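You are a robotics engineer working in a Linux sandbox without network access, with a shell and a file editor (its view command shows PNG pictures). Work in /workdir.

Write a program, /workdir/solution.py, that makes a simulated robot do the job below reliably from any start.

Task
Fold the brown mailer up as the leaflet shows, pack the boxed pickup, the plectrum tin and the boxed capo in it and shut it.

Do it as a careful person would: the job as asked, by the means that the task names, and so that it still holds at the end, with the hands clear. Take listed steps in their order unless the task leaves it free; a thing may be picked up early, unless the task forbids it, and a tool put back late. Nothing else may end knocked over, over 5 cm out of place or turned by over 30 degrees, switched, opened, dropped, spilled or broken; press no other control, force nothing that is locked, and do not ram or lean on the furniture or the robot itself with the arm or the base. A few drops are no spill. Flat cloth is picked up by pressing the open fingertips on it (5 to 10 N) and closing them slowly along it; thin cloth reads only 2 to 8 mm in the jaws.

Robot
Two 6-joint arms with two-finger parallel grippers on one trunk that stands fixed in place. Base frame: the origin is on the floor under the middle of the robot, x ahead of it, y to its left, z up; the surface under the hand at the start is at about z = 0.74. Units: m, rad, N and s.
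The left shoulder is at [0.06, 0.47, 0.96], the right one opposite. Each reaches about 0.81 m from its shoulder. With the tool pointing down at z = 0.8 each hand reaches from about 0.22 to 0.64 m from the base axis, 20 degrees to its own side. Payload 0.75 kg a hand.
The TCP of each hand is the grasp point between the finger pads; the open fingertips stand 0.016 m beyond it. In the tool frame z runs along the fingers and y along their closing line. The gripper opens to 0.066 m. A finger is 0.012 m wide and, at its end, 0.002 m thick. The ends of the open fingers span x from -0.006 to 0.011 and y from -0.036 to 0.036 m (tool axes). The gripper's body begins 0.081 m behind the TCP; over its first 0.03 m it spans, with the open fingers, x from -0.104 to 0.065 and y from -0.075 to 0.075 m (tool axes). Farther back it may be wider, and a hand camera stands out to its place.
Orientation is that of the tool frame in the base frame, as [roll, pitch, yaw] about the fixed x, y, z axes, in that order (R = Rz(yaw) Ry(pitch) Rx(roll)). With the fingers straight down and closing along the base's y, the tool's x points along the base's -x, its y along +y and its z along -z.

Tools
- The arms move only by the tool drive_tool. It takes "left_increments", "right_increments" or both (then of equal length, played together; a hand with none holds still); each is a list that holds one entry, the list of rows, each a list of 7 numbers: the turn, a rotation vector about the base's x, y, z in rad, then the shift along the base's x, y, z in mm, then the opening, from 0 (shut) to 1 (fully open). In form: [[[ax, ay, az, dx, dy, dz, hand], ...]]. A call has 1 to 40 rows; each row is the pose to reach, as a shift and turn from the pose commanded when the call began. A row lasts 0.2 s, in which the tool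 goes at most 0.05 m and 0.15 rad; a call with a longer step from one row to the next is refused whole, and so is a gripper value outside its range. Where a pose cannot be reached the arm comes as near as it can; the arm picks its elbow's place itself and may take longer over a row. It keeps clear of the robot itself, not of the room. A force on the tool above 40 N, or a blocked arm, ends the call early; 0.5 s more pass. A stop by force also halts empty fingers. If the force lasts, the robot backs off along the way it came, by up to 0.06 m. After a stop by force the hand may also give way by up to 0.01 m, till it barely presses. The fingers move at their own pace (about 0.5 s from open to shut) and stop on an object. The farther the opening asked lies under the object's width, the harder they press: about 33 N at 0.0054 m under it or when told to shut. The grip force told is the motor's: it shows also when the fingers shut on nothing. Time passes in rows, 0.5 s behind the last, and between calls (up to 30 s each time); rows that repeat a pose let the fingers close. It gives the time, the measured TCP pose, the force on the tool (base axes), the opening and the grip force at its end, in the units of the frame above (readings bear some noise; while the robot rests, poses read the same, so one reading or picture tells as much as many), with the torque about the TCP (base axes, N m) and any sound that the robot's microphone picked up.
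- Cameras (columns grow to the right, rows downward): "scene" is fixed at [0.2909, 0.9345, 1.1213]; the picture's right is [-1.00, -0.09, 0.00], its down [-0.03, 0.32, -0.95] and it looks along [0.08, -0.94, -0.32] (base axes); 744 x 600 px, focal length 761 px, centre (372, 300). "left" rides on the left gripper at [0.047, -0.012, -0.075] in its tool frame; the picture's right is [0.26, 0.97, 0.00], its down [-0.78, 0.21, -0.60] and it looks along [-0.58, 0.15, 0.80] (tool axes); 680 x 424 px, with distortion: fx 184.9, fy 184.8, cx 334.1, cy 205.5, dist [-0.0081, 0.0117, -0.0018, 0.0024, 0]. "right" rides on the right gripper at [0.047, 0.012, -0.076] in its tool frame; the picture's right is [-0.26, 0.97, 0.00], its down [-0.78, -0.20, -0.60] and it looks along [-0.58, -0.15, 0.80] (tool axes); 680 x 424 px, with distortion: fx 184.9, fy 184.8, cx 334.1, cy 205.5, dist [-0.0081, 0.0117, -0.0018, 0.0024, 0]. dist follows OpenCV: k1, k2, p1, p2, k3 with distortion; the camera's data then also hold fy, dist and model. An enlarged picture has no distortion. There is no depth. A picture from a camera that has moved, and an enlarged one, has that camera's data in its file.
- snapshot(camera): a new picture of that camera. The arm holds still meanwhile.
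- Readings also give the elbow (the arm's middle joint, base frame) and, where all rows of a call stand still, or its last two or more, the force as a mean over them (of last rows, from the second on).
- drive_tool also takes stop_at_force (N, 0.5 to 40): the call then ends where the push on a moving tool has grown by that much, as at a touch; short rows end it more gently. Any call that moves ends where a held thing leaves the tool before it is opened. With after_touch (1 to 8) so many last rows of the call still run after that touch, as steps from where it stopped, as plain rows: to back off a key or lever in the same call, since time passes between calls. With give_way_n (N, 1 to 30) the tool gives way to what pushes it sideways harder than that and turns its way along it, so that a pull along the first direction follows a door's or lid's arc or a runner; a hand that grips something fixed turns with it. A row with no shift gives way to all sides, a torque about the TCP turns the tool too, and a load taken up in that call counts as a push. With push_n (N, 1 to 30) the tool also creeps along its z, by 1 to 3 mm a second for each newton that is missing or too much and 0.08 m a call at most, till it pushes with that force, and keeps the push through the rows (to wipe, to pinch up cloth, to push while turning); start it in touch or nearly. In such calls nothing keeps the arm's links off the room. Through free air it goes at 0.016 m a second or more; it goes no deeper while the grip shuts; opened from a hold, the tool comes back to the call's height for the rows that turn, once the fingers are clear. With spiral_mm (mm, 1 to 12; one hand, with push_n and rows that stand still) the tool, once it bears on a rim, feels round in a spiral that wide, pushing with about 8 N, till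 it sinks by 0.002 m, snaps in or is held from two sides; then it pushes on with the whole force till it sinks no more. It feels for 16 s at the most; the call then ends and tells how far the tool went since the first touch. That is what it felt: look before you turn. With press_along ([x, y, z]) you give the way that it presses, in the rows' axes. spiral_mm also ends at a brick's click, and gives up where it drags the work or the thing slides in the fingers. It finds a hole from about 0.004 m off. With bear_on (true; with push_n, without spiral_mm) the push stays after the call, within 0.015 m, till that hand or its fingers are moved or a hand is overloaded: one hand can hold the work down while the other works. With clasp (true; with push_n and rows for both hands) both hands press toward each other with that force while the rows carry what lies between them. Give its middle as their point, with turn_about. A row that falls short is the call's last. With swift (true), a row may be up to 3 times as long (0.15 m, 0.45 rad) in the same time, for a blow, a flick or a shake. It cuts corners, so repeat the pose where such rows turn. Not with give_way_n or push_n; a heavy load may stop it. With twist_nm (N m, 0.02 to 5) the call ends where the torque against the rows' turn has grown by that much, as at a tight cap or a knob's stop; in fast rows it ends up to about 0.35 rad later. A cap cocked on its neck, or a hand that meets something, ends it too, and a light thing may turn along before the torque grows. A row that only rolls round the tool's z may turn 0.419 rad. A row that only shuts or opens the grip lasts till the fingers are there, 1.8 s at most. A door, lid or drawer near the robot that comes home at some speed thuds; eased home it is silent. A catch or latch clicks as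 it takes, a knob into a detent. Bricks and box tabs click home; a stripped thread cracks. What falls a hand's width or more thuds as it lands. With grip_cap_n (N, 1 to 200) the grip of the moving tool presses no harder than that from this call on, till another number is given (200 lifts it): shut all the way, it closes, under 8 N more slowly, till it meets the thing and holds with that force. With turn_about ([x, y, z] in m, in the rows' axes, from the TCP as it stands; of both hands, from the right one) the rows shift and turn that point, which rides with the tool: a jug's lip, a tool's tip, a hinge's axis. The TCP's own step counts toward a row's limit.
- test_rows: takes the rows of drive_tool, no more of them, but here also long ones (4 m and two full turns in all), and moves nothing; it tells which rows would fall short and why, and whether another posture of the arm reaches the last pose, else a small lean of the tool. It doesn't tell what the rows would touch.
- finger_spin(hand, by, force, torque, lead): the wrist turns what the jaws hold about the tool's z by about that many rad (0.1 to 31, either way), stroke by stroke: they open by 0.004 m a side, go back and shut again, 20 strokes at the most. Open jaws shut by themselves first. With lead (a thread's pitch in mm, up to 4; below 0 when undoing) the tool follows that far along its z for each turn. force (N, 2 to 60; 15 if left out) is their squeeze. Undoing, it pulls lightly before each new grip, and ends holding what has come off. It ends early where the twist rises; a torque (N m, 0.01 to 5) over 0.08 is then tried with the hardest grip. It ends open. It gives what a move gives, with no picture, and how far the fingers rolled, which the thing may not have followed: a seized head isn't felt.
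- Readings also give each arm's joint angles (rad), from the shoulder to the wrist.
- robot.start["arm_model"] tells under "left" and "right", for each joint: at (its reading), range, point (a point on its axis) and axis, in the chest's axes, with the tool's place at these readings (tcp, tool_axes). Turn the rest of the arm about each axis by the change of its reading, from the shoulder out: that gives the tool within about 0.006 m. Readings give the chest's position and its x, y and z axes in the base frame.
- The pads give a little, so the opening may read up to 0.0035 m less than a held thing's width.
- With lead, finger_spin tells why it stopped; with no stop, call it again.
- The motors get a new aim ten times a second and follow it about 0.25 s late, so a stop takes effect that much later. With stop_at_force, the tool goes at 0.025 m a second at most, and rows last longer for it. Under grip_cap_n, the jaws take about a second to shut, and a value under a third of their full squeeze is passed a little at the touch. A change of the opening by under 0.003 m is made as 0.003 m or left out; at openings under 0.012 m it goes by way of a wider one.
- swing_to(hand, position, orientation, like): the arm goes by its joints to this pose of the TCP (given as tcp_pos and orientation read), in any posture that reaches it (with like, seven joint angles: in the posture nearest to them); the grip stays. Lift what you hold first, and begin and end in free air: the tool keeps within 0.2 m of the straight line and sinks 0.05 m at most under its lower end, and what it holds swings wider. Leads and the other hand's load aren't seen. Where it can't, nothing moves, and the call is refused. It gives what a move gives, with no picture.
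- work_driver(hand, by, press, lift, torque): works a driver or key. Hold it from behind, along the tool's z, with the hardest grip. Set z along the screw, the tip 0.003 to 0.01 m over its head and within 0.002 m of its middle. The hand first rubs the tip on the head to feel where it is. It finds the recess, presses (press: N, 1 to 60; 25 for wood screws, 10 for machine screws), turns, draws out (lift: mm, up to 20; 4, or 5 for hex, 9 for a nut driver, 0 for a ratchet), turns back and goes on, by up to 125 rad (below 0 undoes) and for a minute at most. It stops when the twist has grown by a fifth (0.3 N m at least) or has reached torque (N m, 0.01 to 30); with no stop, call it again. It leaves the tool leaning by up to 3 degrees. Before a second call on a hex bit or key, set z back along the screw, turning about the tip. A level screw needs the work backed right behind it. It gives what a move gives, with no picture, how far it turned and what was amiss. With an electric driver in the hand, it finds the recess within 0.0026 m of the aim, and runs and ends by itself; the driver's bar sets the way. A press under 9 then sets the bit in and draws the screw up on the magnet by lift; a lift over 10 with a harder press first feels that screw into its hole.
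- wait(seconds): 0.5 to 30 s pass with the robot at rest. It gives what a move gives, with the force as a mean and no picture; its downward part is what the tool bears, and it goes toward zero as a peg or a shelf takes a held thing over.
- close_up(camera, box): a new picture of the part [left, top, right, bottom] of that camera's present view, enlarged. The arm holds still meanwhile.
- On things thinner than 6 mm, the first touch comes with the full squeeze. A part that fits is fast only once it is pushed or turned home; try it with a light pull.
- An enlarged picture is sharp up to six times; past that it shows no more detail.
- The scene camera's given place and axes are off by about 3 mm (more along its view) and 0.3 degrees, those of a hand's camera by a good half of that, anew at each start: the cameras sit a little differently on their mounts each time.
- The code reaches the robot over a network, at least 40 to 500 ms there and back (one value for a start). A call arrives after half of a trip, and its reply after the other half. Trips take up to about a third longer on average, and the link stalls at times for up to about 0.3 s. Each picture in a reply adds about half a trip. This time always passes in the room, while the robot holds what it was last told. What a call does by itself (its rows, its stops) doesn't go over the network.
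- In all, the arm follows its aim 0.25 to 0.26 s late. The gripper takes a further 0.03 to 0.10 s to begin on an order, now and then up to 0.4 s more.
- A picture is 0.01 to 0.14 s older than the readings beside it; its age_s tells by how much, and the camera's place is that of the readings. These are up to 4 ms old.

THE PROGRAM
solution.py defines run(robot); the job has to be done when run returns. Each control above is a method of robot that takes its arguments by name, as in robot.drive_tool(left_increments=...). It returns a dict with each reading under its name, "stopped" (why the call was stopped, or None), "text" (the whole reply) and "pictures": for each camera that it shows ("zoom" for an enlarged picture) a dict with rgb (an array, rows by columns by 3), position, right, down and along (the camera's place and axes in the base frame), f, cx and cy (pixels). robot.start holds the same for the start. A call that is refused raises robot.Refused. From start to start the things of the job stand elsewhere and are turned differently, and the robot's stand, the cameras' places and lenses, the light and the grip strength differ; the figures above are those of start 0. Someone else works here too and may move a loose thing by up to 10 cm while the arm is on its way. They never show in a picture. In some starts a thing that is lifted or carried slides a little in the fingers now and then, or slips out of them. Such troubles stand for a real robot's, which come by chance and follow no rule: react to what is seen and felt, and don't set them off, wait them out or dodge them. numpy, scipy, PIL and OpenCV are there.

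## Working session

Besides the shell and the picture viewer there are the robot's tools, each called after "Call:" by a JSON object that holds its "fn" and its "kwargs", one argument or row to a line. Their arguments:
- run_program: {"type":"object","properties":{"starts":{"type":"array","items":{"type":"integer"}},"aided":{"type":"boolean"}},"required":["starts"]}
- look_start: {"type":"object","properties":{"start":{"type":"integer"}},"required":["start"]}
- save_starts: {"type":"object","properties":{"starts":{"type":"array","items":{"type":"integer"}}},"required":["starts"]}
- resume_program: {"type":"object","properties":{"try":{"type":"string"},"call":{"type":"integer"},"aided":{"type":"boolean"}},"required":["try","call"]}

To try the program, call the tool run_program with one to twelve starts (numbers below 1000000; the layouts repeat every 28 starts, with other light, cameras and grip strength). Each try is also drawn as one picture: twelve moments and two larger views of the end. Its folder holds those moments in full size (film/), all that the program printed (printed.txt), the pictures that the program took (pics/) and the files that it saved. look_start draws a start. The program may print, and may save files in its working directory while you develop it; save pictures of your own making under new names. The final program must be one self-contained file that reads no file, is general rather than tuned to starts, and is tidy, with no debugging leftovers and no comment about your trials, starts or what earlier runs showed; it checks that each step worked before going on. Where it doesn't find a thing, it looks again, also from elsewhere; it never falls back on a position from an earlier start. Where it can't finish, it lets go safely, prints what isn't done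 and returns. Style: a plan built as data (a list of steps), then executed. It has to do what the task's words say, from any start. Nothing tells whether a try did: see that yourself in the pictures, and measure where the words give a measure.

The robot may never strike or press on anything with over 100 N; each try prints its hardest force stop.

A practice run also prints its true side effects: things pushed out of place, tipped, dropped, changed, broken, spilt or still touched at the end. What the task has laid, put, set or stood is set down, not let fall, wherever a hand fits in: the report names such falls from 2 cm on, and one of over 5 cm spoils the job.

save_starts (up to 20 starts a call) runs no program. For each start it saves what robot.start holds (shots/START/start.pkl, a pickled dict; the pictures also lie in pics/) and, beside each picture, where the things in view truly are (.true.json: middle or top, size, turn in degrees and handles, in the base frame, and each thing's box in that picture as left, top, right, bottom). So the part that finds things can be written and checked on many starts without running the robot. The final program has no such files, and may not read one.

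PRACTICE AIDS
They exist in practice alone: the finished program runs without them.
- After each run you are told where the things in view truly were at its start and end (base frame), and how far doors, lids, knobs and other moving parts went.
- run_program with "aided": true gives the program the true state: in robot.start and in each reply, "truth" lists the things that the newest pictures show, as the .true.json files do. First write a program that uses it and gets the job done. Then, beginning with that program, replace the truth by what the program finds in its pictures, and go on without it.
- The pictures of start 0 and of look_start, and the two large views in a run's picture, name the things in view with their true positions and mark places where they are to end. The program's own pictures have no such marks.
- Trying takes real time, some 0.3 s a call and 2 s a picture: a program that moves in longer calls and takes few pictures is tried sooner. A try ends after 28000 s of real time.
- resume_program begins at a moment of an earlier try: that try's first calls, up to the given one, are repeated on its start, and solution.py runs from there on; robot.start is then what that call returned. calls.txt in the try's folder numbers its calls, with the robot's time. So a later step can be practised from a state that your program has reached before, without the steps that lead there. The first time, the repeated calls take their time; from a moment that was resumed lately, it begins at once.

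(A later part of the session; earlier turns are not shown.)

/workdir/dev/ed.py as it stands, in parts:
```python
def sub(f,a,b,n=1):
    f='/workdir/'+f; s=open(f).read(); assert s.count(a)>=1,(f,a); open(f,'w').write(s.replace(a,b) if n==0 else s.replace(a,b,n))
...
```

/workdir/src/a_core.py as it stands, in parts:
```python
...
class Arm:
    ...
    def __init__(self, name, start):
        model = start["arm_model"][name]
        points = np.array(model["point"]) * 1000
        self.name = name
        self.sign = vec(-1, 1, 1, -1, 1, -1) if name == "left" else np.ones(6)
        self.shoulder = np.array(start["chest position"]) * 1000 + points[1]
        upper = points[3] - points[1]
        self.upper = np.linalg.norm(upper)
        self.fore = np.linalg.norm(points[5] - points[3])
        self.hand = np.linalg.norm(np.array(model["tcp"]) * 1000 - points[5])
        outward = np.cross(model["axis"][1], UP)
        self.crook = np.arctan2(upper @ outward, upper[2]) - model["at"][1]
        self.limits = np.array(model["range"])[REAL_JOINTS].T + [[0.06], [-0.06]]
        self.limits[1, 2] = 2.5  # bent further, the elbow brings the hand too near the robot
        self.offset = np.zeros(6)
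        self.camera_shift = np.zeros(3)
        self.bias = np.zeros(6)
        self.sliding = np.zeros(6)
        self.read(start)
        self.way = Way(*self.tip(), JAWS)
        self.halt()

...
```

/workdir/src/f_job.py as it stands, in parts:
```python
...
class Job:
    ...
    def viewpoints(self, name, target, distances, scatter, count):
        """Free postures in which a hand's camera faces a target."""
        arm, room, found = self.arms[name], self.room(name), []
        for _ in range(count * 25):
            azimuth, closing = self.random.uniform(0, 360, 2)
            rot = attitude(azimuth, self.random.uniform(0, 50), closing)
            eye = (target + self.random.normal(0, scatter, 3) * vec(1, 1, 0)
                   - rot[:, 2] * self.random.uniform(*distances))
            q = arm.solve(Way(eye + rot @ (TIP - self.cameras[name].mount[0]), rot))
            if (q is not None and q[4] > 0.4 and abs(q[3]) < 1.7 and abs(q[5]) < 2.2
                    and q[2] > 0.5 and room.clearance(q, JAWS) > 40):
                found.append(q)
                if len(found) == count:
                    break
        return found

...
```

```bash
cd /workdir; cat src/k_plan.py
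```

```text
# ------------------------------------------------------------------ the steps of the job

# Places (x, y, yaw) for the mailer at which both arms have room for a stage of the work.
CREASING_PLACE = (315, 100, 0)
FOLDING_PLACE = (400, 100, 0)
PACKING_PLACE = (345, 10, 0)
SHUTTING_PLACE = (370, 100, 0)
BOARD_LINE = -156  # the work needs the table to the left of this y
SLOTS = {"pickup": -50, "tin": 50, "capo": 0}


def within(job, limits):
    return all(low <= job.mailer[name] <= high for name, (low, high) in limits.items())


def corners(block):
    return block.centre + (block.half * list(itertools.product((1, -1), repeat=3))) @ block.rot.T


def push_board(job, onward, distance):
    perform(job, "right", [board_push(job.mailer, job.things["board"], onward, distance, lean)
                           for lean in (0, 7, -8, -20, -35, 14, 20)], handled=job.things)
    job.things = {name: block._replace(centre=block.centre + onward * distance)
                  for name, block in job.things.items()}
    job.find_goods()


def board_is_clear(job):
    return job.packed == set(SLOTS) or corners(job.things["board"])[:, 1].max() < BOARD_LINE


def clear_board(job):
    """Push the board to the right, square to one of its edges."""
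    board, options = job.things["board"], []
    for onward in np.concatenate([board.rot.T[:2], -board.rot.T[:2]]):
        if onward[1] < -0.3:
            distance = (BOARD_LINE - 12 - corners(board)[:, 1].max()) / onward[1]
            x = corners(board)[:, 0] + onward[0] * distance
            options.append((distance + 3 * max(185 - x.min(), x.max() - 660, 0), distance, onward))
    _, distance, onward = min(options, key=lambda option: option[0])
    push_board(job, onward, distance)


def board_is_home(job):
    return np.linalg.norm(job.things["board"].centre - job.board_home) < 25


def return_board(job):
    board = job.things["board"]
    way = (job.board_home - board.centre) @ board.rot
    axis = np.abs(way[:2]).argmax()
    push_board(job, board.rot[:, axis] * np.sign(way[axis]), abs(way[axis]))


def working_place(job):
    """Where the unfinished mailer should lie, and how far off that it may be."""
    if job.mailer["back"] < 70:
        return CREASING_PLACE, (14, 14, 6)
    return FOLDING_PLACE, (25, 20, 8)


def blank_is_square(job):
    place, slack = working_place(job)
    return bool(job.locked) or np.all(np.abs(np.subtract(job.mailer.place, place)) < slack)


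def square_blank(job):
    """Press on the blank with both hands, and slide it as far as they can to its place."""
    m = job.mailer
    for name in SIDES:
        let_go(job, name)
    places = {"right": [(0, -135), (0, -205), (0, -55), (190, -115)],
              "left": [(0, 135), (0, 55), (0, 205), (190, 40), (0, 0)]}
    for reach in (1, 0.6, 0.3):
        shapes = [m.moved(working_place(job)[0], share) for share in np.linspace(0, reach, 5)]
        strokes = {name: [
            blank_drag(name, shapes, u, v, lean) for u, v in places[name] for lean in (20, 8, 32, 45)
            if panel_at(u, v) not in m.raised()
            and min(job.arms[name].radius(shape.point(u, v, 0)) for shape in shapes) > STIFF]
            for name in SIDES}
        for pair in pairs(job, strokes, m.raised()):
            in_step(job, pair)
            return job.inspect()
    raise Failed("the blank is out of reach")


def anchor(job, name, places, *tasks):
    """Press the mailer on the table while the other hand works on it."""
    for hand in SIDES:
        let_go(job, hand)
    shapes = [moment.mailer for strokes in tasks for moment in strokes[0][::-3]]
    perform_hold(job, name, "table", anchors(job.mailer, name, places, 15, shapes), tasks)
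    job.arms[name].sliding *= 0.3


def perform_hold(job, name, what, options, tasks, spared=()):
    stroke = Stroke(job, best_hold(job, name, options, tasks, spared)).go()
    job.holding[name] = what
    return stroke


def raise_wall(job, wall):
    """Lift a wall by its left ear, and keep it up."""
    ear, (peak, slants, bends, places) = f"left {wall} ear", {
        "back": (80, (25, 32, 18), (20, 30), [(40, 0), (40, -30), (25, -30)]),
        "front": (65, (20, 30, 10), (35, 25), [(-45, 0), (-45, -30), (-45, 20)])}[wall]

    def lifts(push):
        return [ear_lift(job.mailer, wall, "left", lean, push) for lean in (0, 10, -10)]

    def raises(m):
        return [ear_raise(m, wall, "left", slant, peak, bend) for slant in slants for bend in bends]

    def ear_is_up():
        return job.mailer.on(ear, *PANELS[ear].outline.mean(axis=0))[2] > TABLE + 7

    anchor(job, "right", places, lifts(8), raises(job.mailer.but({ear: 22})))
    for push in (8, 10, 6.5):
        if not ear_is_up():
            perform(job, "left", lifts(push))
            job.inspect(ear)
    if not ear_is_up():
        raise Failed(f"the {ear} stayed on the table")
    perform(job, "left", raises(job.mailer))
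    job.holding["left"] = "ear"
    let_go(job, "right")
    job.inspect(wall, ear)
    if job.mailer[wall] < peak - 25:
        raise Failed(f"the {wall} wall did not come up")


def fold_back_wall(job):
    """Fold the back wall so far over that it springs back to upright."""
    if job.mailer["back"] < 35:
        raise_wall(job, "back")
    over = perform(job, "right", [wing_over(job.mailer, "right", slant, (*FOLDING_PLACE[:2], yaw))
                                  for yaw in (0, 6) for slant in (20, 30, 10)])
    job.holding["right"] = "wing"
    let_go(job, "left")
    over.go()
    press = perform(job, "left", [wall_press(job.mailer, lean, azimuth, closing) for lean in (15, 30)
                                  for azimuth in (90, 135) for closing in (0, 90)])
    for stroke in (over, press, over, press):
        stroke.go()
    job.park("left")
    over.go()
    job.holding["right"] = None
    job.mailer = job.mailer.but({"left back ear": -25, "right back ear": -25})
    job.inspect("back", "left back ear", "right back ear")


def fold_back_ear(job, side):
    strokes = [ear_in(job.mailer, "back", side, azimuths, lean, height, 6)
               for lean, height in ((50, 12), (56, 18))
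               for azimuths in ((100, 120), (85, 120), (115, 125), (115, 135), (100, 135))]
    anchor(job, OTHER[side], [(-25, -20 * SIDES[side]), (-25, -50 * SIDES[side])], strokes)
    perform(job, side, strokes)
    let_go(job, OTHER[side])
    job.inspect("left back ear", "right back ear")


def front_ears(m, side):
    return [ear_in(m.but({"front": 90}), "front", side, (azimuth, azimuth), lean, 40, 10)
            for lean in (12, 25) for azimuth in (90, 135, 180, 45)]


def flaps(m, side):
    return [flap_roll(m.but({"front": 90}), side, u, tilt, spin)
            for u, tilt in ((-5, 5), (-10, 10)) for spin in (0, 180, -180)]


def hold_front(job, name, *tasks):
    """Have a hand hold the front wall upright; tasks make the strokes that the other is to do."""
    if job.holding[name] == "front wall":
        return
    if job.mailer["front"] < 42:
        raise_wall(job, "front")
        hold_front(job, "right", front_ears)
        return hold_front(job, name, *tasks)
    stroke = perform_hold(job, name, "front wall",
                          [wall_top(job.mailer, name, v, slant, FOLDING_PLACE)
                           for slant in (25, 35, 45, 15) for v in (15, 30, 0, 50, 65)],
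                          [task(job.mailer.moved(FOLDING_PLACE), OTHER[name]) for task in tasks],
                          [name + " front ear"])
    let_go(job, OTHER[name])
    stroke.go()
    job.inspect("front", "left front ear", "right front ear")


def fold_front_ear(job, side):
    if OTHER[side] in job.locked:
        hold_side(job, OTHER[side], PACKING_PLACE, front_ears)
    else:
        hold_front(job, OTHER[side], front_ears, *([flaps] if side == "right" else []))
    perform(job, side, front_ears(job.mailer, side))
    job.inspect(f"{side} front ear")


def hold_side(job, name, place, task):
    """Have a hand draw the mailer to a place by its side wall, and hold it there."""
    if job.holding[name] != "side wall":
        let_go(job, OTHER[name])
        stroke = perform_hold(job, name, "side wall",
                              [wall_side(job.mailer, name, u, tilt, place)
                               for u, tilt in ((-10, 25), (-20, 15), (0, 35), (-25, 25))],
                              [task(job.mailer.moved(place), OTHER[name])])
        job.rig.trim(name)
        stroke.go()
        job.inspect()


def heave(job, name, rise):
    """The hand that holds the mailer lifts it, or sets it down again."""
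    way = job.arms[name].way._replace(force=np.zeros(3))
    moved = way._replace(pos=way.pos + UP * rise, stay=0.6)
    job.rig.follow(name, way._replace(stay=0.6), moved, moved._replace(force=UP * 8 * min(np.sign(rise), 0)))


def seat_tabs(job, name, clicks):
    """Slide lightly shut jaws down a rolled wall, then press on its top till its tabs click."""
    arm, rig = job.arms[name], job.rig
    way = Way(arm.tip()[0], arm.way.rot)
    rig.cap = 8
    rig.follow(name, way._replace(stay=1.0),
               *(Way(way.pos - UP * depth, way.rot, 0.0, -UP * push, 12)
                 for depth, push in ((2, 12), (6, 19), (12, 22))), rest=3)
    way = Way(arm.tip()[0], way.rot, speed=25)
    rig.cap = FULL_GRIP
    rig.follow(name, way, way._replace(gap=18.0))
    top = Way(vec(*arm.tip()[0][:2], TABLE + 74), way.rot, speed=25)
    above = Way(top.pos + UP * 14, way.rot)
    rig.follow(name, above._replace(gap=18.0), above)
    rig.trim(name)
    for push in (17, 25):
        if rig.clicks < clicks + 2:
            rig.follow(name, top, top._replace(force=-UP * push), rest=3)
    top = top._replace(pos=top.pos - job.mailer.rot[:, 1] * SIDES[name])
    rig.follow(name, top, top._replace(force=-UP * 18, stay=0.8), top, above)


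def roll_flap(job, side):
    """Roll a side flap over the ears; the other hand lifts the mailer to let a finger under it."""
    holder, clicks = OTHER[side], job.rig.clicks
    if holder in job.locked:
        hold_side(job, holder, PACKING_PLACE, flaps)
    else:
        hold_front(job, holder, flaps)
    flat = not half_rolled(job.mailer, side)
    stroke = perform(job, side, flaps(job.mailer, side))
    for rise in (51, -51) if flat else ():
        heave(job, holder, rise)
        stroke.go()
    seat_tabs(job, side, clicks)
    if job.rig.clicks >= clicks + 2:
        job.locked.add(side)
        let_go(job, holder)
    job.inspect(*(f"{side} {name}" for name in ("outer", "top", "inner")))


def pack(job, name):
    job.find_goods()
    block, arm = job.things[name], job.arms["right"]
    turns = (job.mailer["yaw"] - bearing(block.rot[:, 0])) % 180 + vec(0, -180, 180, -360)
    vias = sorted(itertools.product((-60, 10, 80, 150, 210), (-200, -260, -320)),
                  key=lambda via: np.linalg.norm(job.mailer.point(*via, 0) - block.centre))
    stroke = perform(job, "right", [packing(job.mailer, block, SLOTS[name], turn, via)
                                    for turn in sorted(turns, key=abs) for via in vias],
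                     handled=[name, "board"])
    job.rig.cap, job.rig.laden = 12, True
    stroke.go()
    if abs(arm.gap - 2 * block.half[1]) > 5:
        raise Failed(f"the {name} is not in the jaws")
    del job.things[name]
    stroke.go()
    job.rig.trim("right")
    stroke.go()
    job.rig.cap, job.rig.laden = FULL_GRIP, False
    job.packed.add(name)
    job.inspect()


def tucks(m, side):
    return [tuck_fold(m, side, slant) for slant in (25, 35, 15)]


def fold_tuck(job):
    hold_side(job, "left", SHUTTING_PLACE, tucks)
    perform(job, "right", tucks(job.mailer, "right"))
    let_go(job, "left")
    job.inspect("tuck", "lid")


def fold_wings(job):
    in_step(job, best_pair(job, {side: [wings_fold(job.mailer, side, slant)
                                         for slant in (45, 55, 35)] for side in SIDES}))
    job.inspect("left wing", "right wing", "lid")


def squeeze_wings(job):
    in_step(job, best_pair(job, {side: [wings_squeeze(job.mailer, side, slant)
                                         for slant in (30, 20, 40, 10)] for side in SIDES}))
    job.inspect("left wing", "right wing", "lid", "tuck")


def shut_lid(job):
    strokes = [lid_shut(job.mailer, v, lean) for v in (-55, -45) for lean in (0, -15, 15, -30)]
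    perform_hold(job, "right", "table", [back_stop(job.mailer, "right", lean, azimuth)
                                         for lean in (42, 35) for azimuth in (72, 80)], [strokes])
    perform(job, "left", strokes)
    let_go(job, "right")
    job.inspect("lid", "tuck")


Step = namedtuple("Step", "title action check")


def make_plan():
    def step(title, action, check, *arguments):
        return Step(title, lambda job: action(job, *arguments), lambda job: check(job, *arguments))

    def fold(title, action, limits, unless, *arguments):
        """A step that is done when creases are within limits, or when they no longer matter."""
        return Step(title, lambda job: action(job, *arguments),
                    lambda job: unless(job, *arguments) or within(job, limits))

    def wings(low, high):
        return {f"{side} wing": (low, high) for side in SIDES}

    def locked(job, side="right"):
        return side in job.locked

    def shut(job):
        return within(job, {"lid": (78, 100)})

    return [
        step("find the mailer", survey, lambda job: job.calibrated),
        step("find the goods", find_goods, lambda job: job.board_home is not None),
        step("push the board aside", clear_board, board_is_clear),
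        step("lay the blank square", square_blank, blank_is_square),
        fold("fold the back wall up", fold_back_wall, {"back": (75, 110)}, locked),
        *(fold(f"turn the {side} back ear in", fold_back_ear, {f"{side} back ear": (66, 120)},
               locked, side) for side in SIDES),
        *(fold(f"fold the front wall up and its {side} ear in", fold_front_ear,
               {f"{side} front ear": (66, 120)}, locked, side) for side in SIDES),
        *(step(f"roll the {side} side wall over", roll_flap, locked, side)
          for side in ("right", "left")),
        *(step(f"pack the {name}", pack, lambda job, name: name in job.packed, name)
          for name in SLOTS),
        fold("bend the tuck flap", fold_tuck, {"tuck": (42, 110)}, shut),
        fold("bend the wings", fold_wings, wings(40, 120), shut),
        fold("turn the wings in", squeeze_wings, {**wings(80, 120), "lid": (20, 100)}, shut),
        fold("shut the lid", shut_lid, {"lid": (85, 100), "tuck": (80, 110)}, lambda job: False),
        step("put the board back", return_board, board_is_home),
    ]


def find_goods(job):
    job.find_goods()
    job.board_home = job.things["board"].centre


def recover(job):
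    """Let go of everything, get both hands clear, and look at the mailer afresh."""
    job.rig.cap, job.rig.laden, job.doubtful = FULL_GRIP, False, CREASES
    for name in sorted(SIDES, key=lambda name: bool(job.holding[name])):
        if np.abs(job.arms[name].goal - PARKED).max() > 0.01:
            job.holding[name] = job.holding[name] or "something"
        with suppress(Failed):
            let_go(job, name)
        job.rig.swing(name, PARKED)
    if job.calibrated:
        job.inspect(*CREASES)


def execute(job, plan):
    """Always carry out the first step that is not done, till none is left or one keeps failing."""
    tries, upset = Counter(), False
    while True:
        step = next((step for step in plan if not step.check(job)), None)
        if step is None or tries[step] == 5:
            return step
        try:
            if upset:
                upset = False
                recover(job)
            else:
                tries[step] += 1
                step.action(job)
        except (Failed, job.robot.Refused) as trouble:
            print(f"{step.title}: {trouble}")
            tries[None] += 1
            upset = tries[None] < 12
```

```bash
cd /workdir; cat dev/hook.py dev/x.py dev/dry.sh dev/all.sh dev/build.sh dev/p.sh dev/obs.py dev/ed.py; ls runs | tail -8; du -sh runs; df -h . | tail -1
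```

```text
import pickle, os, time, traceback
np.set_printoptions(precision=1, suppress=True, linewidth=200)
SHORT = {"front wall": "front", "back wall": "back", "lid": "lid", "tuck flap": "tuck"}
for _s in SIDES:
    SHORT.update({_s + " inner wall": _s + " inner", _s + " wall top": _s + " top", _s + " outer wall": _s + " outer",
                  _s + " front ear": _s + " front ear", _s + " back ear": _s + " back ear", _s + " lid wing": _s + " wing"})
GOODS_T = {'order board': 'board', 'boxed pickup': 'pickup', 'plectrum tin': 'tin', 'boxed capo': 'capo'}
def abbr(k): return ''.join(w[0] for w in k.split()).upper() if ' ' in k else k
def mstr(m, keys=None): return ' '.join('%s=%.0f' % (abbr(k), v) for k, v in m.items() if (k in keys if keys else abs(v) >= 1.5))
LOGF = None
def log(*a):
    global LOGF
    if DRY: return print(*a)
    LOGF = LOGF or open('log.txt', 'w'); print(*a, file=LOGF, flush=True)
class Proxy:
    def __init__(s, robot, n=0):
        s.r = robot; s.n = n; s.start = robot.start; s.Refused = robot.Refused; s.true = {}; s.items = {}; s.fresh = set(); s.t = 0; s.last = None; s.note(robot.start)
    def note(s, r):
        s.t = r.get('time_s', s.t)
        for t in r.get('truth') or []:
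            n = t['name']
            if n == 'brown mailer':
                s.true.update(x=t['centre'][0] * 1000, y=t['centre'][1] * 1000, yaw=(t['yaw'] + 270) % 360 - 180, z=t['centre'][2] * 1000 - 741, tilt=t['tilt']); s.fresh |= {'x', 'y', 'yaw', 'z', 'tilt'}
            elif 'now' in t:
                k = SHORT.get(n[13:], n); s.true[k] = t['now']; s.fresh.add(k)
            elif n in GOODS_T: s.items[GOODS_T[n]] = t; s.fresh.add(GOODS_T[n])
    def __getattr__(s, k):
        f = getattr(s.r, k)
        def g(**kw):
            s.n += 1; r = f(**kw)
            if r.get('pictures'): s.note(r); s.last = r['pictures']
            s.t = r.get('time_s', s.t)
            if r.get('stopped'): log('  STOP', s.n, r['stopped'])
            if r.get('heard'): log('  HEARD', s.n, r['heard'])
            return r
        return g
def arms_state(job): return {n: {k: (tuple(v) if k == 'way' else v) for k, v in a.__dict__.items()} for n, a in job.arms.items()}
def cp(job, label):
    if DRY: return print('== %s t=%.0f' % (label, job.robot.t))
    d = dict(arms=arms_state(job), mailer=job.mailer and dict(job.mailer), things={k: tuple(v) for k, v in job.things.items()}, true=job.robot.true, items=job.robot.items, pics=job.pics0,
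             rig={k: getattr(job.rig, k) for k in ('clicks', 'cap', 'caps')}, label=label,
             extra={k: v for k, v in job.__dict__.items() if k not in ('robot', 'rig', 'arms', 'cameras', 'mailer', 'things', 'pics0')})
    pickle.dump(d, open('cp_%d.pkl' % job.robot.n, 'wb')); log('== CP', job.robot.n, label, 't=%.0f' % job.robot.t)
def begin(robot):
    if not RESUME:
        job = Job(Proxy(robot)); job.label = None; job.pics0 = {k: v for k, v in robot.start.items() if k != 'truth'}
        for p in job.pics0['pictures'].values(): p.pop('truth', None)
        return job
    d = pickle.load(open('/workdir/runs/%s/cp_%d.pkl' % RESUME, 'rb'))
    p = Proxy(robot, RESUME[1]); p.start = d['pics']; p.true = d['true']; p.items = d['items']; job = Job(p); job.pics0 = d['pics']
    for n, a in job.arms.items(): a.__dict__.update({k: v for k, v in d['arms'][n].items() if k != 'limits'}); a.way = Way(*a.way)
    job.mailer = d['mailer'] and Mailer(d['mailer']); job.things = {k: Block(*v) for k, v in d['things'].items()}; job.__dict__.update(d['extra']); job.rig.__dict__.update(d.get('rig', {})); job.label = d.get('label'); job.calibrated = True
    return job
def zoom(job, tag='', uvw=(0, 0, 60), size=460):
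    if DRY: return
    p = job.pics0['pictures']['scene']; d = job.mailer.point(*uvw) / 1000 - p['position']; z = d @ p['along']
    x = p['f'] * (d @ p['right']) / z + p['cx']; y = p['f'] * (d @ p['down']) / z + p['cy']; h = min(size / 2000 * p['f'] / z, 299)
    x = np.clip(x, h * 1.24, 744 - h * 1.24); y = np.clip(y, h, 600 - h); job.robot.fresh = set()
    job.robot.close_up(camera='scene', box=[int(x - h * 1.24), int(y - h), int(x + h * 1.24), int(y + h)])
    log(' ', job.robot.n, tag, 'T:', mstr({k: v for k, v in job.robot.true.items() if k in job.robot.fresh}))
def explain(job, name, stroke, bent=1, rolls=(0, 1)):
    arm = job.arms[name]
    for roll in [(np.eye(3), HALF_ROLL)[i] for i in rolls]:
        print(' roll')
        for way, mailer, _ in stroke:
            q = arm.solve(way._replace(rot=way.rot @ roll), bent)
            if q is None: print('   unreach', mailer.local(way.pos)); continue
            sp = balls(arm, q, way.gap); a = from_blocks(sp, stack(FURNITURE[1:] + list(job.things.values()))); b = from_blocks(sp, stack(FURNITURE[:1] + panel_blocks(mailer)))
            print('  ', mailer.local(way.pos).round(), np.round(q, 2).tolist(), 'around %.0f #%d card %.0f #%d' % (a.min(), a.argmin(), b[18:].min(), b[18:].argmin() + 18), 'other %.0f' % from_balls(sp, job.standing(OTHER[name])).min())
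def offline(run, call):
    global RESUME
    RESUME = (run, call)
    class R: start = {}; Refused = Exception
    return begin(R)
def desc(c):
    w, m, _ = c.stroke[min(2, len(c.stroke) - 1)]; z = -w.rot[:, 2] @ m.rot; y = w.rot[:, 1] @ m.rot
    return '%s %.0f at %s lean %.0f az %.0f close %.0f q345 %s' % (c.name, c.score, m.local(w.pos).round(), np.degrees(np.arccos(np.clip(z[2], -1, 1))), bearing(z), bearing(y), c.start[3:].round(1))
def sc(job, name, st, others=None): return ' '.join('%.0f%s' % (x.score, '+-'[int(x.start[4] < 0)]) for x in choices(job, name, [st], others, enough=99)) or '.'
_si = Stroke.__init__
def _sinit(self, job, c): log('   ', job.robot.n, desc(c)); _si(self, job, c)
Stroke.__init__ = _sinit
_snap = Job.snap
def _s(self, name):
    v = _snap(self, name); o = self.arms[OTHER[name]]; p = self.robot.last[name]
    v.raw = dict(name=name, joints=v.joints, hidden=balls(o, o.joints, o.gap), gap=self.arms[name].gap, n=self.robot.n,
                 picture={k: (cv2.imencode('.png', x)[1] if k == 'rgb' else x) for k, x in p.items() if k != 'truth'})
    return v
Job.snap = _s
def record(job, kind, views, focus, **more):
    d = dict(kind=kind, views=[v.raw for v in views], focus=focus, prior=dict(job.mailer), true=dict(job.robot.true), fresh=set(job.robot.fresh), items=dict(job.robot.items),
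             things={k: tuple(v) for k, v in job.things.items()}, holding=dict(job.holding), calib={n: (a.offset, a.camera_shift) for n, a in job.arms.items()}, gauge=getattr(job, 'gauge', None), scenes=job.robot.scenes, **more)
    pickle.dump(d, open('obs_%04d.pkl' % job.robot.n, 'wb'))
_round = Job.look_round
def _lr(self, glances):
    self.robot.fresh = set(); self.robot.scenes = []
    if not DRY: self.robot.scenes = [scene_raw(self)]
    return _round(self, glances)
Job.look_round = _lr
def true_interpret(job, views, creases):
    t, fresh = job.robot.true, job.robot.fresh; record(job, 'inspect', views, creases)
    m = job.mailer.but({k: t[k] for k in CREASES if k in fresh}).but({k: t[k] + job.gauge[k] for k in PLACE})
    f = fit(views, m, {'x': 4., 'y': 4., 'yaw': 1.5}, (6, 4, 3, 3))
    log('  look', job.robot.n, mstr(m, list(creases) + list(PLACE)), 'unseen', [abbr(k) for k in creases if k not in fresh], 'moved', np.subtract(m.place, job.mailer.place), 'fit', np.subtract(f.place, m.place), 'z %.0f' % t['z'])
    return f
def true_goods(job):
    if not hasattr(job, 'gauge'): job.gauge = {k: job.mailer[k] - job.robot.true[k] for k in PLACE}
    b = job.things.get('board'); target = b.centre if b else vec(380, -220, TABLE); job.robot.fresh = set()
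    qs = job.viewpoints('right', target, (260, 320), 10, 30); qs.sort(key=lambda q: job.arms['right'].tip(q)[1][2, 2])
    views = job.look_round([('right', q) for q in qs[:2]]); record(job, 'goods', views, ())
    g = vec(job.gauge['x'], job.gauge['y'], 0)
    job.things = {n: Block(rot_z(np.radians(t['yaw'])), np.array(t['centre']) * 1000 + g, np.array(t['size']) * 500) for n, t in job.robot.items.items() if n not in job.packed}
    log('  goods', job.robot.n, {n: (b.centre[:2].round().tolist(), round(bearing(b.rot[:, 0]))) for n, b in job.things.items()})
def true_confirm(job, name):
    if CONFIRM: job.robot.fresh = set(); job.robot.scenes = [scene_raw(job)]; record(job, 'confirm', [job.snap(name)], ())
DRY = False; CONFIRM = False
def aided():
    Job.interpret = true_interpret; Job.find_goods = true_goods; Job.confirm = true_confirm
class Enough(Exception): pass
def run_plan(job, last=None, limit=3, skip=()):
    plan = make_plan(); titles = [s.title for s in plan]; n = Counter()
    def wrapped(step):
        def action(job):
            n[step.title] += 1
            if n[step.title] > limit: raise Enough('gave up: ' + step.title)
            cp(job, 'before ' + step.title + ' x%d' % n[step.title]); step.action(job)
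        return step._replace(action=action)
    try: left = execute(job, [wrapped(s) for s in plan[:titles.index(last) + 1 if last else None] if s.title not in skip]); left = left and 'gave up: ' + left.title
    except Enough as e: left = e
    cp(job, 'end'); print('*', left or 'DONE', {k: v for k, v in n.items() if v > 1}, mstr(job.robot.true))
_play = Rig.play
def _pl(self, stations, rest=1):
    try: _play(self, stations, rest)
    finally:
        if WATCH and not DRY: watch(JOB, list(stations))
Rig.play = _pl
def watch(job, names):
    r = job.rig.reply; m = job.mailer
    log('     .', job.robot.n, *('%s tip %s want %s gap %.1f/%.0f F %s' % (n[0], m.local(job.arms[n].tip()[0]).round().astype(int), m.local(job.arms[n].way.pos).round().astype(int), job.arms[n].gap, job.arms[n].way.gap, np.round(r[n + '_contact_force']).astype(int)) for n in names))
    if WATCH is not True:
        job.robot.fresh = set(); job.robot.snapshot(camera='scene'); log('        T', mstr({k: v for k, v in job.robot.true.items() if k in job.robot.fresh}, WATCH + ['x', 'y', 'yaw']))
def watched(name, keys=True):
    f = globals()[name]
    def g(job, *a):
        global WATCH
        old = WATCH; WATCH = keys(*a) if callable(keys) else keys
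        try:
            if WATCH and not DRY: watch(job, [n for n in SIDES if np.abs(job.arms[n].goal - PARKED).max() > .01])
            return f(job, *a)
        finally: WATCH = old
    globals()[name] = g
WATCH = None
def scene_raw(job):
    p = job.robot.snapshot(camera='scene')['pictures']['scene']
    return dict(hidden=np.concatenate([balls(a, a.joints, a.gap) for a in job.arms.values()]), picture={k: (cv2.imencode('.png', x)[1] if k == 'rgb' else x) for k, x in p.items() if k != 'truth'})
def run(robot):
    global JOB
    job = JOB = begin(robot)
    try: experiment(job)
    except Exception: print(traceback.format_exc()[-700:])
def dry(job=None):
    "run the experiment without physics"
    global DRY, survey
    DRY = True; job = job or offline(*RESUME)
    def play(stations, rest=1, **o):
        job.robot.t += .2 * (max(len(job.arms[n].commands(p)) for n, p in stations.items()) + rest) + .8
        for n in stations: job.arms[n].joints = job.arms[n].goal
        job.rig.clicks += 2
        if 'right' in stations: job.arms['right'].gap = GAPS.get(job.robot.t * 0, 0)
    def swing(n, q): a = job.arms[n]; a.joints = a.goal = q; a.way = Way(*a.tip(q), a.way.gap); a.sent = a.chain(q)[:2]
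    job.rig.play = play; job.rig.swing = swing; job.snap = lambda name: None; job.confirm = lambda name: None
    job.interpret = lambda views, creases: job.mailer; job.find_goods = lambda: None
    class Any(float):
        def __sub__(s, o): return 0.
    GAPS = {0: Any()}
    c0 = time.time()
    try: experiment(job)
    except Exception: print(traceback.format_exc()[-700:])
    print('cpu %.0f s, robot %.0f s' % (time.time() - c0, job.robot.t)); return job
def fake(start):
    "a job for dry runs, from a saved start and its truth"
    global RESUME
    import json
    RESUME = None; st = pickle.load(open('/workdir/shots/%d/start.pkl' % start, 'rb'))
    st['truth'] = [t for c in ('scene', 'left', 'right') for t in json.load(open('/workdir/shots/%d/pics/000_%s.true.json' % (start, c)))['things']]
    class R: Refused = Exception
    R.start = st; job = begin(R); t = job.robot.true; job.mailer = flat_mailer(t['x'], t['y'], t['yaw'])
    job.things = {n: Block(rot_z(np.radians(t['yaw'])), np.array(t['centre']) * 1000, np.array(t['size']) * 500) for n, t in job.robot.items.items()}
    if 'board' not in job.things:
        P = np.array([b.centre for b in job.things.values()]); d = np.linalg.svd(P - P.mean(0))[2][0]
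        job.things['board'] = Block(about_w(bearing(d) + 90), vec(*P.mean(0)[:2], 744), vec(65, 120, 4))
    for a in job.arms.values(): a.joints = PARKED; a.halt()
    job.calibrated = True
    return job
def why(job, name, strokes, handled=(), others=None, n=60):
    "for each option the worst moment"
    arm = job.arms[name]; around = FURNITURE[1:] + [b for k, b in job.things.items() if k not in handled]; others = job.standing(OTHER[name]) if others is None else others
    for k, stroke in enumerate(list(strokes)[:n]):
        out = []
        for roll in (np.eye(3), HALF_ROLL):
            worst = (99, ''); last = None
            for i, (way, mailer, _) in enumerate(stroke):
                q = arm.solve(way._replace(rot=way.rot @ roll), 1)
                if q is None: worst = (-999, 'unreach@%d' % i); break
                if last is not None and np.abs(q - last).max() > 1.3: worst = (-999, 'jump@%d j%d' % (i, np.abs(q - last).argmax())); break
                last = q; sp = balls(arm, q, way.gap); B = FURNITURE[:1] + panel_blocks(mailer)
                a = [(from_blocks(sp, stack([b])).min() + 5, 'around%d#%d@%d' % (j, from_blocks(sp, stack([b])).argmin(), i)) for j, b in enumerate(around)]
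                a += [(from_blocks(sp[18:], stack([b])).min() + 5, '%s#%d@%d' % (abbr((['table'] + NAMES)[j]), from_blocks(sp[18:], stack([b])).argmin() + 18, i)) for j, b in enumerate(B)]
                a += [(from_balls(sp, others).min(), 'other@%d' % i), (120 * min((q - arm.limits[0]).min(), (arm.limits[1] - q).min()), 'limit@%d' % i), (72 * (q[2] - arm.crook - .13), 'elbow@%d' % i), (72 * (abs(q[4]) - .2), 'wrist@%d' % i)]
                worst = min(worst, *a)
            out.append('%.0f %s' % worst)
        if DRY or k < 6: log("     opt", k, " | ".join(out))
_bc = best_choice
def best_choice(job, name, strokes, **w):
    try: return _bc(job, name, strokes, **w)
    except Failed:
        if not getattr(job, 'told', 0): why(job, name, strokes, w.get('handled', ())); job.told = 1
        raise
RESUME = None
CONFIRM = True
def experiment(job):
    aided(); watched('seat_tabs', lambda side, c: [side + ' ' + k for k in ('outer', 'top', 'inner')] + ['front', 'back']); watched('catch_up'); run_plan(job)
#!/bin/sh
# dry.sh [start]
cd /workdir; sh dev/build.sh dev/hook.py dev/x.py && cd dev && if [ -n "$1" ]; then python3 -c "import sol; sol.dry(sol.fake($1))"; else python3 -c "import sol; sol.dry()"; fi
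#!/bin/sh
cd /workdir; sh dev/build.sh dev/hook.py dev/x.py; cd dev
one() { python3 -c "import sol; sol.dry(sol.fake($1))" > /tmp/dry_$1.txt 2>&1; }
for s in ${@:-$(seq 0 27)}; do echo $s; done | xargs -P 2 -I{} sh -c 'python3 -c "import sol; sol.dry(sol.fake({}))" > /tmp/dry_{}.txt 2>&1'
for s in ${@:-$(seq 0 27)}; do echo "$s: $(grep -E '^    0 (left|right)' /tmp/dry_$s.txt | awk '{printf "%s ", $3}') $(grep -E '^\*|no room|no free|cannot|Error' /tmp/dry_$s.txt | uniq | head -2 | tr '\n' ' ') $(tail -1 /tmp/dry_$s.txt)"; done
#!/bin/sh
# build.sh [experiment files...] : concatenate src + extras into solution.py
cd /workdir
python3 - "$@" <<'P'
import sys,glob
parts=[open(f).read().rstrip('\n') for f in sorted(glob.glob('src/*.py'))+sys.argv[1:]]
s='\n\n\n'.join(p.lstrip('\n') for p in parts)+'\n'
open('solution.py','w').write(s); open('dev/sol.py','w').write(s)
compile(s,'solution.py','exec')
P
#!/bin/sh
# p.sh [run-prefix] [width]: the log of the last run(s)
cd /workdir/runs; for d in $(ls -d ${1:-$(ls | tail -1 | cut -c1-3)_}*); do echo "#### $d"; cat $d/log.txt $d/printed.txt | grep -v '^ *$' | cut -c1-${2:-170}; done
import sys,glob,pickle; sys.path.insert(0,'/workdir/dev')
from sol import *
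def show(run,a=0,b=9999):
    for f in sorted(glob.glob(f'/workdir/runs/{run}/obs_*.pkl')):
        n=int(f[-8:-4])
        if a<=n<=b:
            d=pickle.load(open(f,'rb')); print(n,d['kind'],''.join(v['name'][0] for v in d['views']),mstr({k:v for k,v in d['true'].items() if k in d['fresh']}))
if __name__=='__main__': show(sys.argv[1],*map(int,sys.argv[2:]))
def load(run,n):
    d=pickle.load(open(f'/workdir/runs/{run}/obs_{n:04d}.pkl','rb'))
    st=pickle.load(open(sorted(glob.glob(f'/workdir/runs/{run}/cp_*.pkl'))[0],'rb'))['pics']
    arms={k:Arm(k,st) for k in SIDES}
    for k,a in arms.items(): a.offset,a.camera_shift=d['calib'][k]
    V=[]
    for r in d['views']:
        a=arms[r['name']]; a.joints=r['joints']; a.gap=r['gap']; p=dict(r['picture']); p['rgb']=cv2.imdecode(p['rgb'],1)
        V.append(View(p,a,r['hidden'])); V[-1].raw=p['rgb']
    d['V']=V; d['arms']=arms; d['prior']=Mailer(d['prior']); t=d['true']
    d['T']=d['prior'].but({k:t[k] for k in CREASES if k in d['fresh']}).but({k:t[k]+(d['gauge'] or {}).get(k,0) for k in PLACE if k in d['fresh']})
    return d
def draw(v,*ms,gamma=.7):
    im=np.ascontiguousarray((255*(v.raw/255.)**gamma).astype(np.uint8)[:,:,::-1])
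    for m,c in zip(ms,((0,255,0),(0,0,255),(255,255,0))):
        pan,pts,_,ol=v.edges(m)
        for p in v.project(carry(m.frames(),pan,pts)): cv2.circle(im,tuple(np.int32(p.round())),1,c,-1)
    return im
def sheet(ims,cols=3,out='/workdir/dev/m.png'):
    ims=ims+[ims[0]*0]*(-len(ims)%cols); cv2.imwrite(out,np.vstack([np.hstack(ims[i:i+cols]) for i in range(0,len(ims),cols)]))
def sub(f,a,b,n=1):
    f='/workdir/'+f; s=open(f).read(); assert s.count(a)>=1,(f,a); open(f,'w').write(s.replace(a,b) if n==0 else s.replace(a,b,n))
def between(f,a,b,new):
    f='/workdir/'+f; s=open(f).read(); i=s.index(a); j=s.index(b,i) if b else len(s); open(f,'w').write(s[:i]+new+s[j:])
068_start2
069_start2
070_start2
071_start2
072_start2
073_start0
073_start10
073_start19
1.2G	runs
/dev/vda        252G  2.7G   79G   4% /
```

```bash
cd /workdir; python3 - <<'E'
import sys; sys.path.insert(0,'dev')
from ed import *
sub('src/a_core.py',"self.limits[1, 2] = 2.5  #","self.limits[1, 2] = 2.75  #")
sub('src/f_job.py',"and q[2] > 0.5 and room","and 0.5 < q[2] < 2.45 and room")
sub('dev/hook.py',"class R: start = {}; Refused = Exception","class R: start = {}; Refused = ZeroDivisionError")
sub('dev/hook.py',"class R: Refused = Exception","class R: Refused = ZeroDivisionError")
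E
time sh dev/dry.sh 19 | cut -c1-150
```

```text
== before find the goods x1 t=0
== before push the board aside x1 t=0
    0 right 15 at [-106. -284.    4.] lean 0 az 0 close 141 q345 [ 0.   1.2 -0.6]
== before lay the blank square x1 t=13
    0 left 15 at [ 0. 55.  2.] lean 8 az 107 close 17 q345 [-0.   0.6  0.1]
    0 right 4 at [  -0. -205.    3.] lean 20 az -158 close 112 q345 [ 0.   0.9 -0.1]
== before fold the back wall up x1 t=79
    0 right 15 at [40.  0.  5.] lean 30 az -142 close -52 q345 [-0.4  0.7 -2.4]
    0 left 14 at [ 82. 128.   4.] lean 12 az 31 close 90 q345 [-0.2  1.  -0.4]
    0 left 15 at [106. 109.  20.] lean 50 az 57 close 90 q345 [-0.8  1.3  0.4]
    0 right 9 at [  87. -118.  148.] lean 70 az -86 close 180 q345 [-1.5 -1.   1. ]
    0 left 15 at [-3. 15. 27.] lean 15 az 90 close -0 q345 [-0.3  0.8  1. ]
== before turn the left back ear in x1 t=332
    0 right 15 at [-25. -20.   5.] lean 30 az -120 close 150 q345 [ 0.   0.5 -0. ]
    0 left 10 at [ 95. 127.  16.] lean 56 az 85 close -5 q345 [-1.1  1.2  2.3]
== before turn the right back ear in x1 t=428
    0 left 12 at [-25.  20.   5.] lean 30 az 107 close 17 q345 [-0.9  0.3  1.4]
    0 right 6 at [  95. -127.   16.] lean 56 az -85 close -175 q345 [ 1.2  1.  -2. ]
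== before fold the front wall up and its left ear in x1 t=519
    0 right 8 at [-45.   0.   5.] lean 30 az -92 close -2 q345 [0.4 0.7 2.4]
    0 left 7 at [-82. 128.   4.] lean 12 az 149 close 90 q345 [ 0.1  0.4 -0.9]
    0 left 3 at [-106.  109.   19.] lean 48 az 117 close 90 q345 [-2.4  0.8  1.8]
    0 right 14 at [-78. -50.  36.] lean 35 az -132 close 180 q345 [-0.6  0.4  0. ]
    0 left 14 at [-53. 141.  41.] lean 12 az 135 close 45 q345 [-0.1  0.5  0.3]
== before fold the front wall up and its right ear in x1 t=719
    0 left 14 at [-62.  15.  40.] lean 35 az 90 close 180 q345 [-1.   0.6 -1.3]
    0 right 15 at [ -81. -137.   41.] lean 12 az -135 close 135 q345 [-0.1  0.7  0.3]
== before roll the right side wall over x1 t=833
    0 right 8 at [  -5. -226.   18.] lean 44 az -95 close 95 q345 [ 1.4  0.7 -0.8]
== before roll the left side wall over x1 t=959
    0 right 14 at [  0. -95.  42.] lean 35 az 180 close 90 q345 [-0.7  1.   1.5]
    0 left 13 at [ -5. 226.  18.] lean 44 az 95 close 85 q345 [-1.4  0.8  1.2]
== before pack the pickup x1 t=1125
    0 right 7 at [ 151. -275.   13.] lean 16 az 82 close 172 q345 [-0.2  1.3 -0.8]
== before pack the tin x1 t=1189
    0 right -3 at [  69. -268.   14.] lean 16 az -107 close -17 q345 [0.4 0.6 2. ]
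== before pack the capo x1 t=1256
    0 right 7 at [  -6. -246.   13.] lean 16 az 84 close 174 q345 [-0.2  1.1 -0.6]
== before bend the tuck flap x1 t=1314
    0 left 15 at [-10.  95.  42.] lean 25 az 180 close 90 q345 [ 0.6  0.8 -1.5]
    0 right 15 at [ 81. -56. 222.] lean 65 az -88 close 0 q345 [1.3 0.9 1.5]
== before bend the wings x1 t=1414
    0 left 4 at [ 74. 119. 139.] lean 35 az 83 close 0 q345 [-0.7  1.2  1.6]
    0 right 10 at [  74. -119.  139.] lean 45 az -85 close 180 q345 [ 0.9  0.9 -1.4]
== before turn the wings in x1 t=1479
    0 left 15 at [ 71. 101. 139.] lean 60 az 87 close 180 q345 [-1.2  1.2 -1. ]
    0 right 14 at [  71. -101.  139.] lean 70 az -88 close 0 q345 [1.6 1.  1. ]
== before shut the lid x1 t=1546
    0 right 15 at [ 69. -68.   7.] lean 42 az -80 close 100 q345 [0.8 0.9 0.1]
    0 left 14 at [-22. -55. 140.] lean 19 az 53 close 0 q345 [-0.5  1.6  0.7]
== before put the board back x1 t=1607
    0 right 15 at [  36. -424.    4.] lean 0 az 0 close 169 q345 [ 0.   0.8 -1. ]
== end t=1619
* DONE {} x=404 y=171 yaw=28
cpu 19 s, robot 1619 s
real	0m19.528s
user	0m18.621s
sys	0m0.103s
```

```bash
cd /workdir; time sh dev/all.sh 0 4 7 10 13 19 22 27; sh dev/build.sh dev/hook.py dev/x.py
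```

```text
0: 15 13 15 15 14 15 15 15 15 10 12 7 8 7 3 14 14 9 15 4 14 13 7 9 7 15 15 4 10 15 14 15 14 15  * DONE {} x=319 y=145 yaw=-7  cpu 20 s, robot 1595 s
4: 13 13 15 14 15 11 15 15 10 12 7 8 7 3 14 14 14 15 12 14 13 1 5 11 15 15 4 10 15 14 15 14  * DONE {} x=324 y=123 yaw=-34  cpu 22 s, robot 1579 s
7: 15 14 15 15 14 15 15 15 15 10 12 7 8 7 3 14 14 9 15 3 14 13 12 4 11 15 15 4 10 15 14 15 14 15  * DONE {} x=335 y=184 yaw=11  cpu 22 s, robot 1598 s
10: 15 14 13 15 14 15 15 15 15 10 12 7 8 7 3 14 14 14 15 12 14 13 8 5 7 15 15 4 10 15 14 15 14 15  * DONE {} x=348 y=236 yaw=4  cpu 20 s, robot 1624 s
13: 15 13 15 15 14 15 9 15 15 10 12 7 8 7 3 14 14 9 15 3 14 13 12 9 2 15 15 4 10 15 14 15 14  * DONE {} x=284 y=104 yaw=22  cpu 22 s, robot 1599 s
19: 15 15 4 15 14 15 9 15 15 10 12 6 8 7 3 14 14 14 15 8 14 13 7 -3 7 15 15 4 10 15 14 15 14 15  * DONE {} x=404 y=171 yaw=28  cpu 19 s, robot 1619 s
22: 15 14 4 15 14 15 15 15 15 10 11 5 8 7 3 14 14 14 15 14 14 13 -1 7 5 15 15 4 10 15 14 15 14 15  * DONE {} x=368 y=244 yaw=8  cpu 20 s, robot 1609 s
27: 15 14 4 15 14 15 15 15 15 10 12 7 8 7 3 14 14 9 15 3 14 13 -2 5 3 15 15 4 10 15 14 15 14 15  * DONE {} x=380 y=251 yaw=10  cpu 19 s, robot 1599 s
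real	1m25.386s
user	2m29.135s
sys	0m0.611s
```

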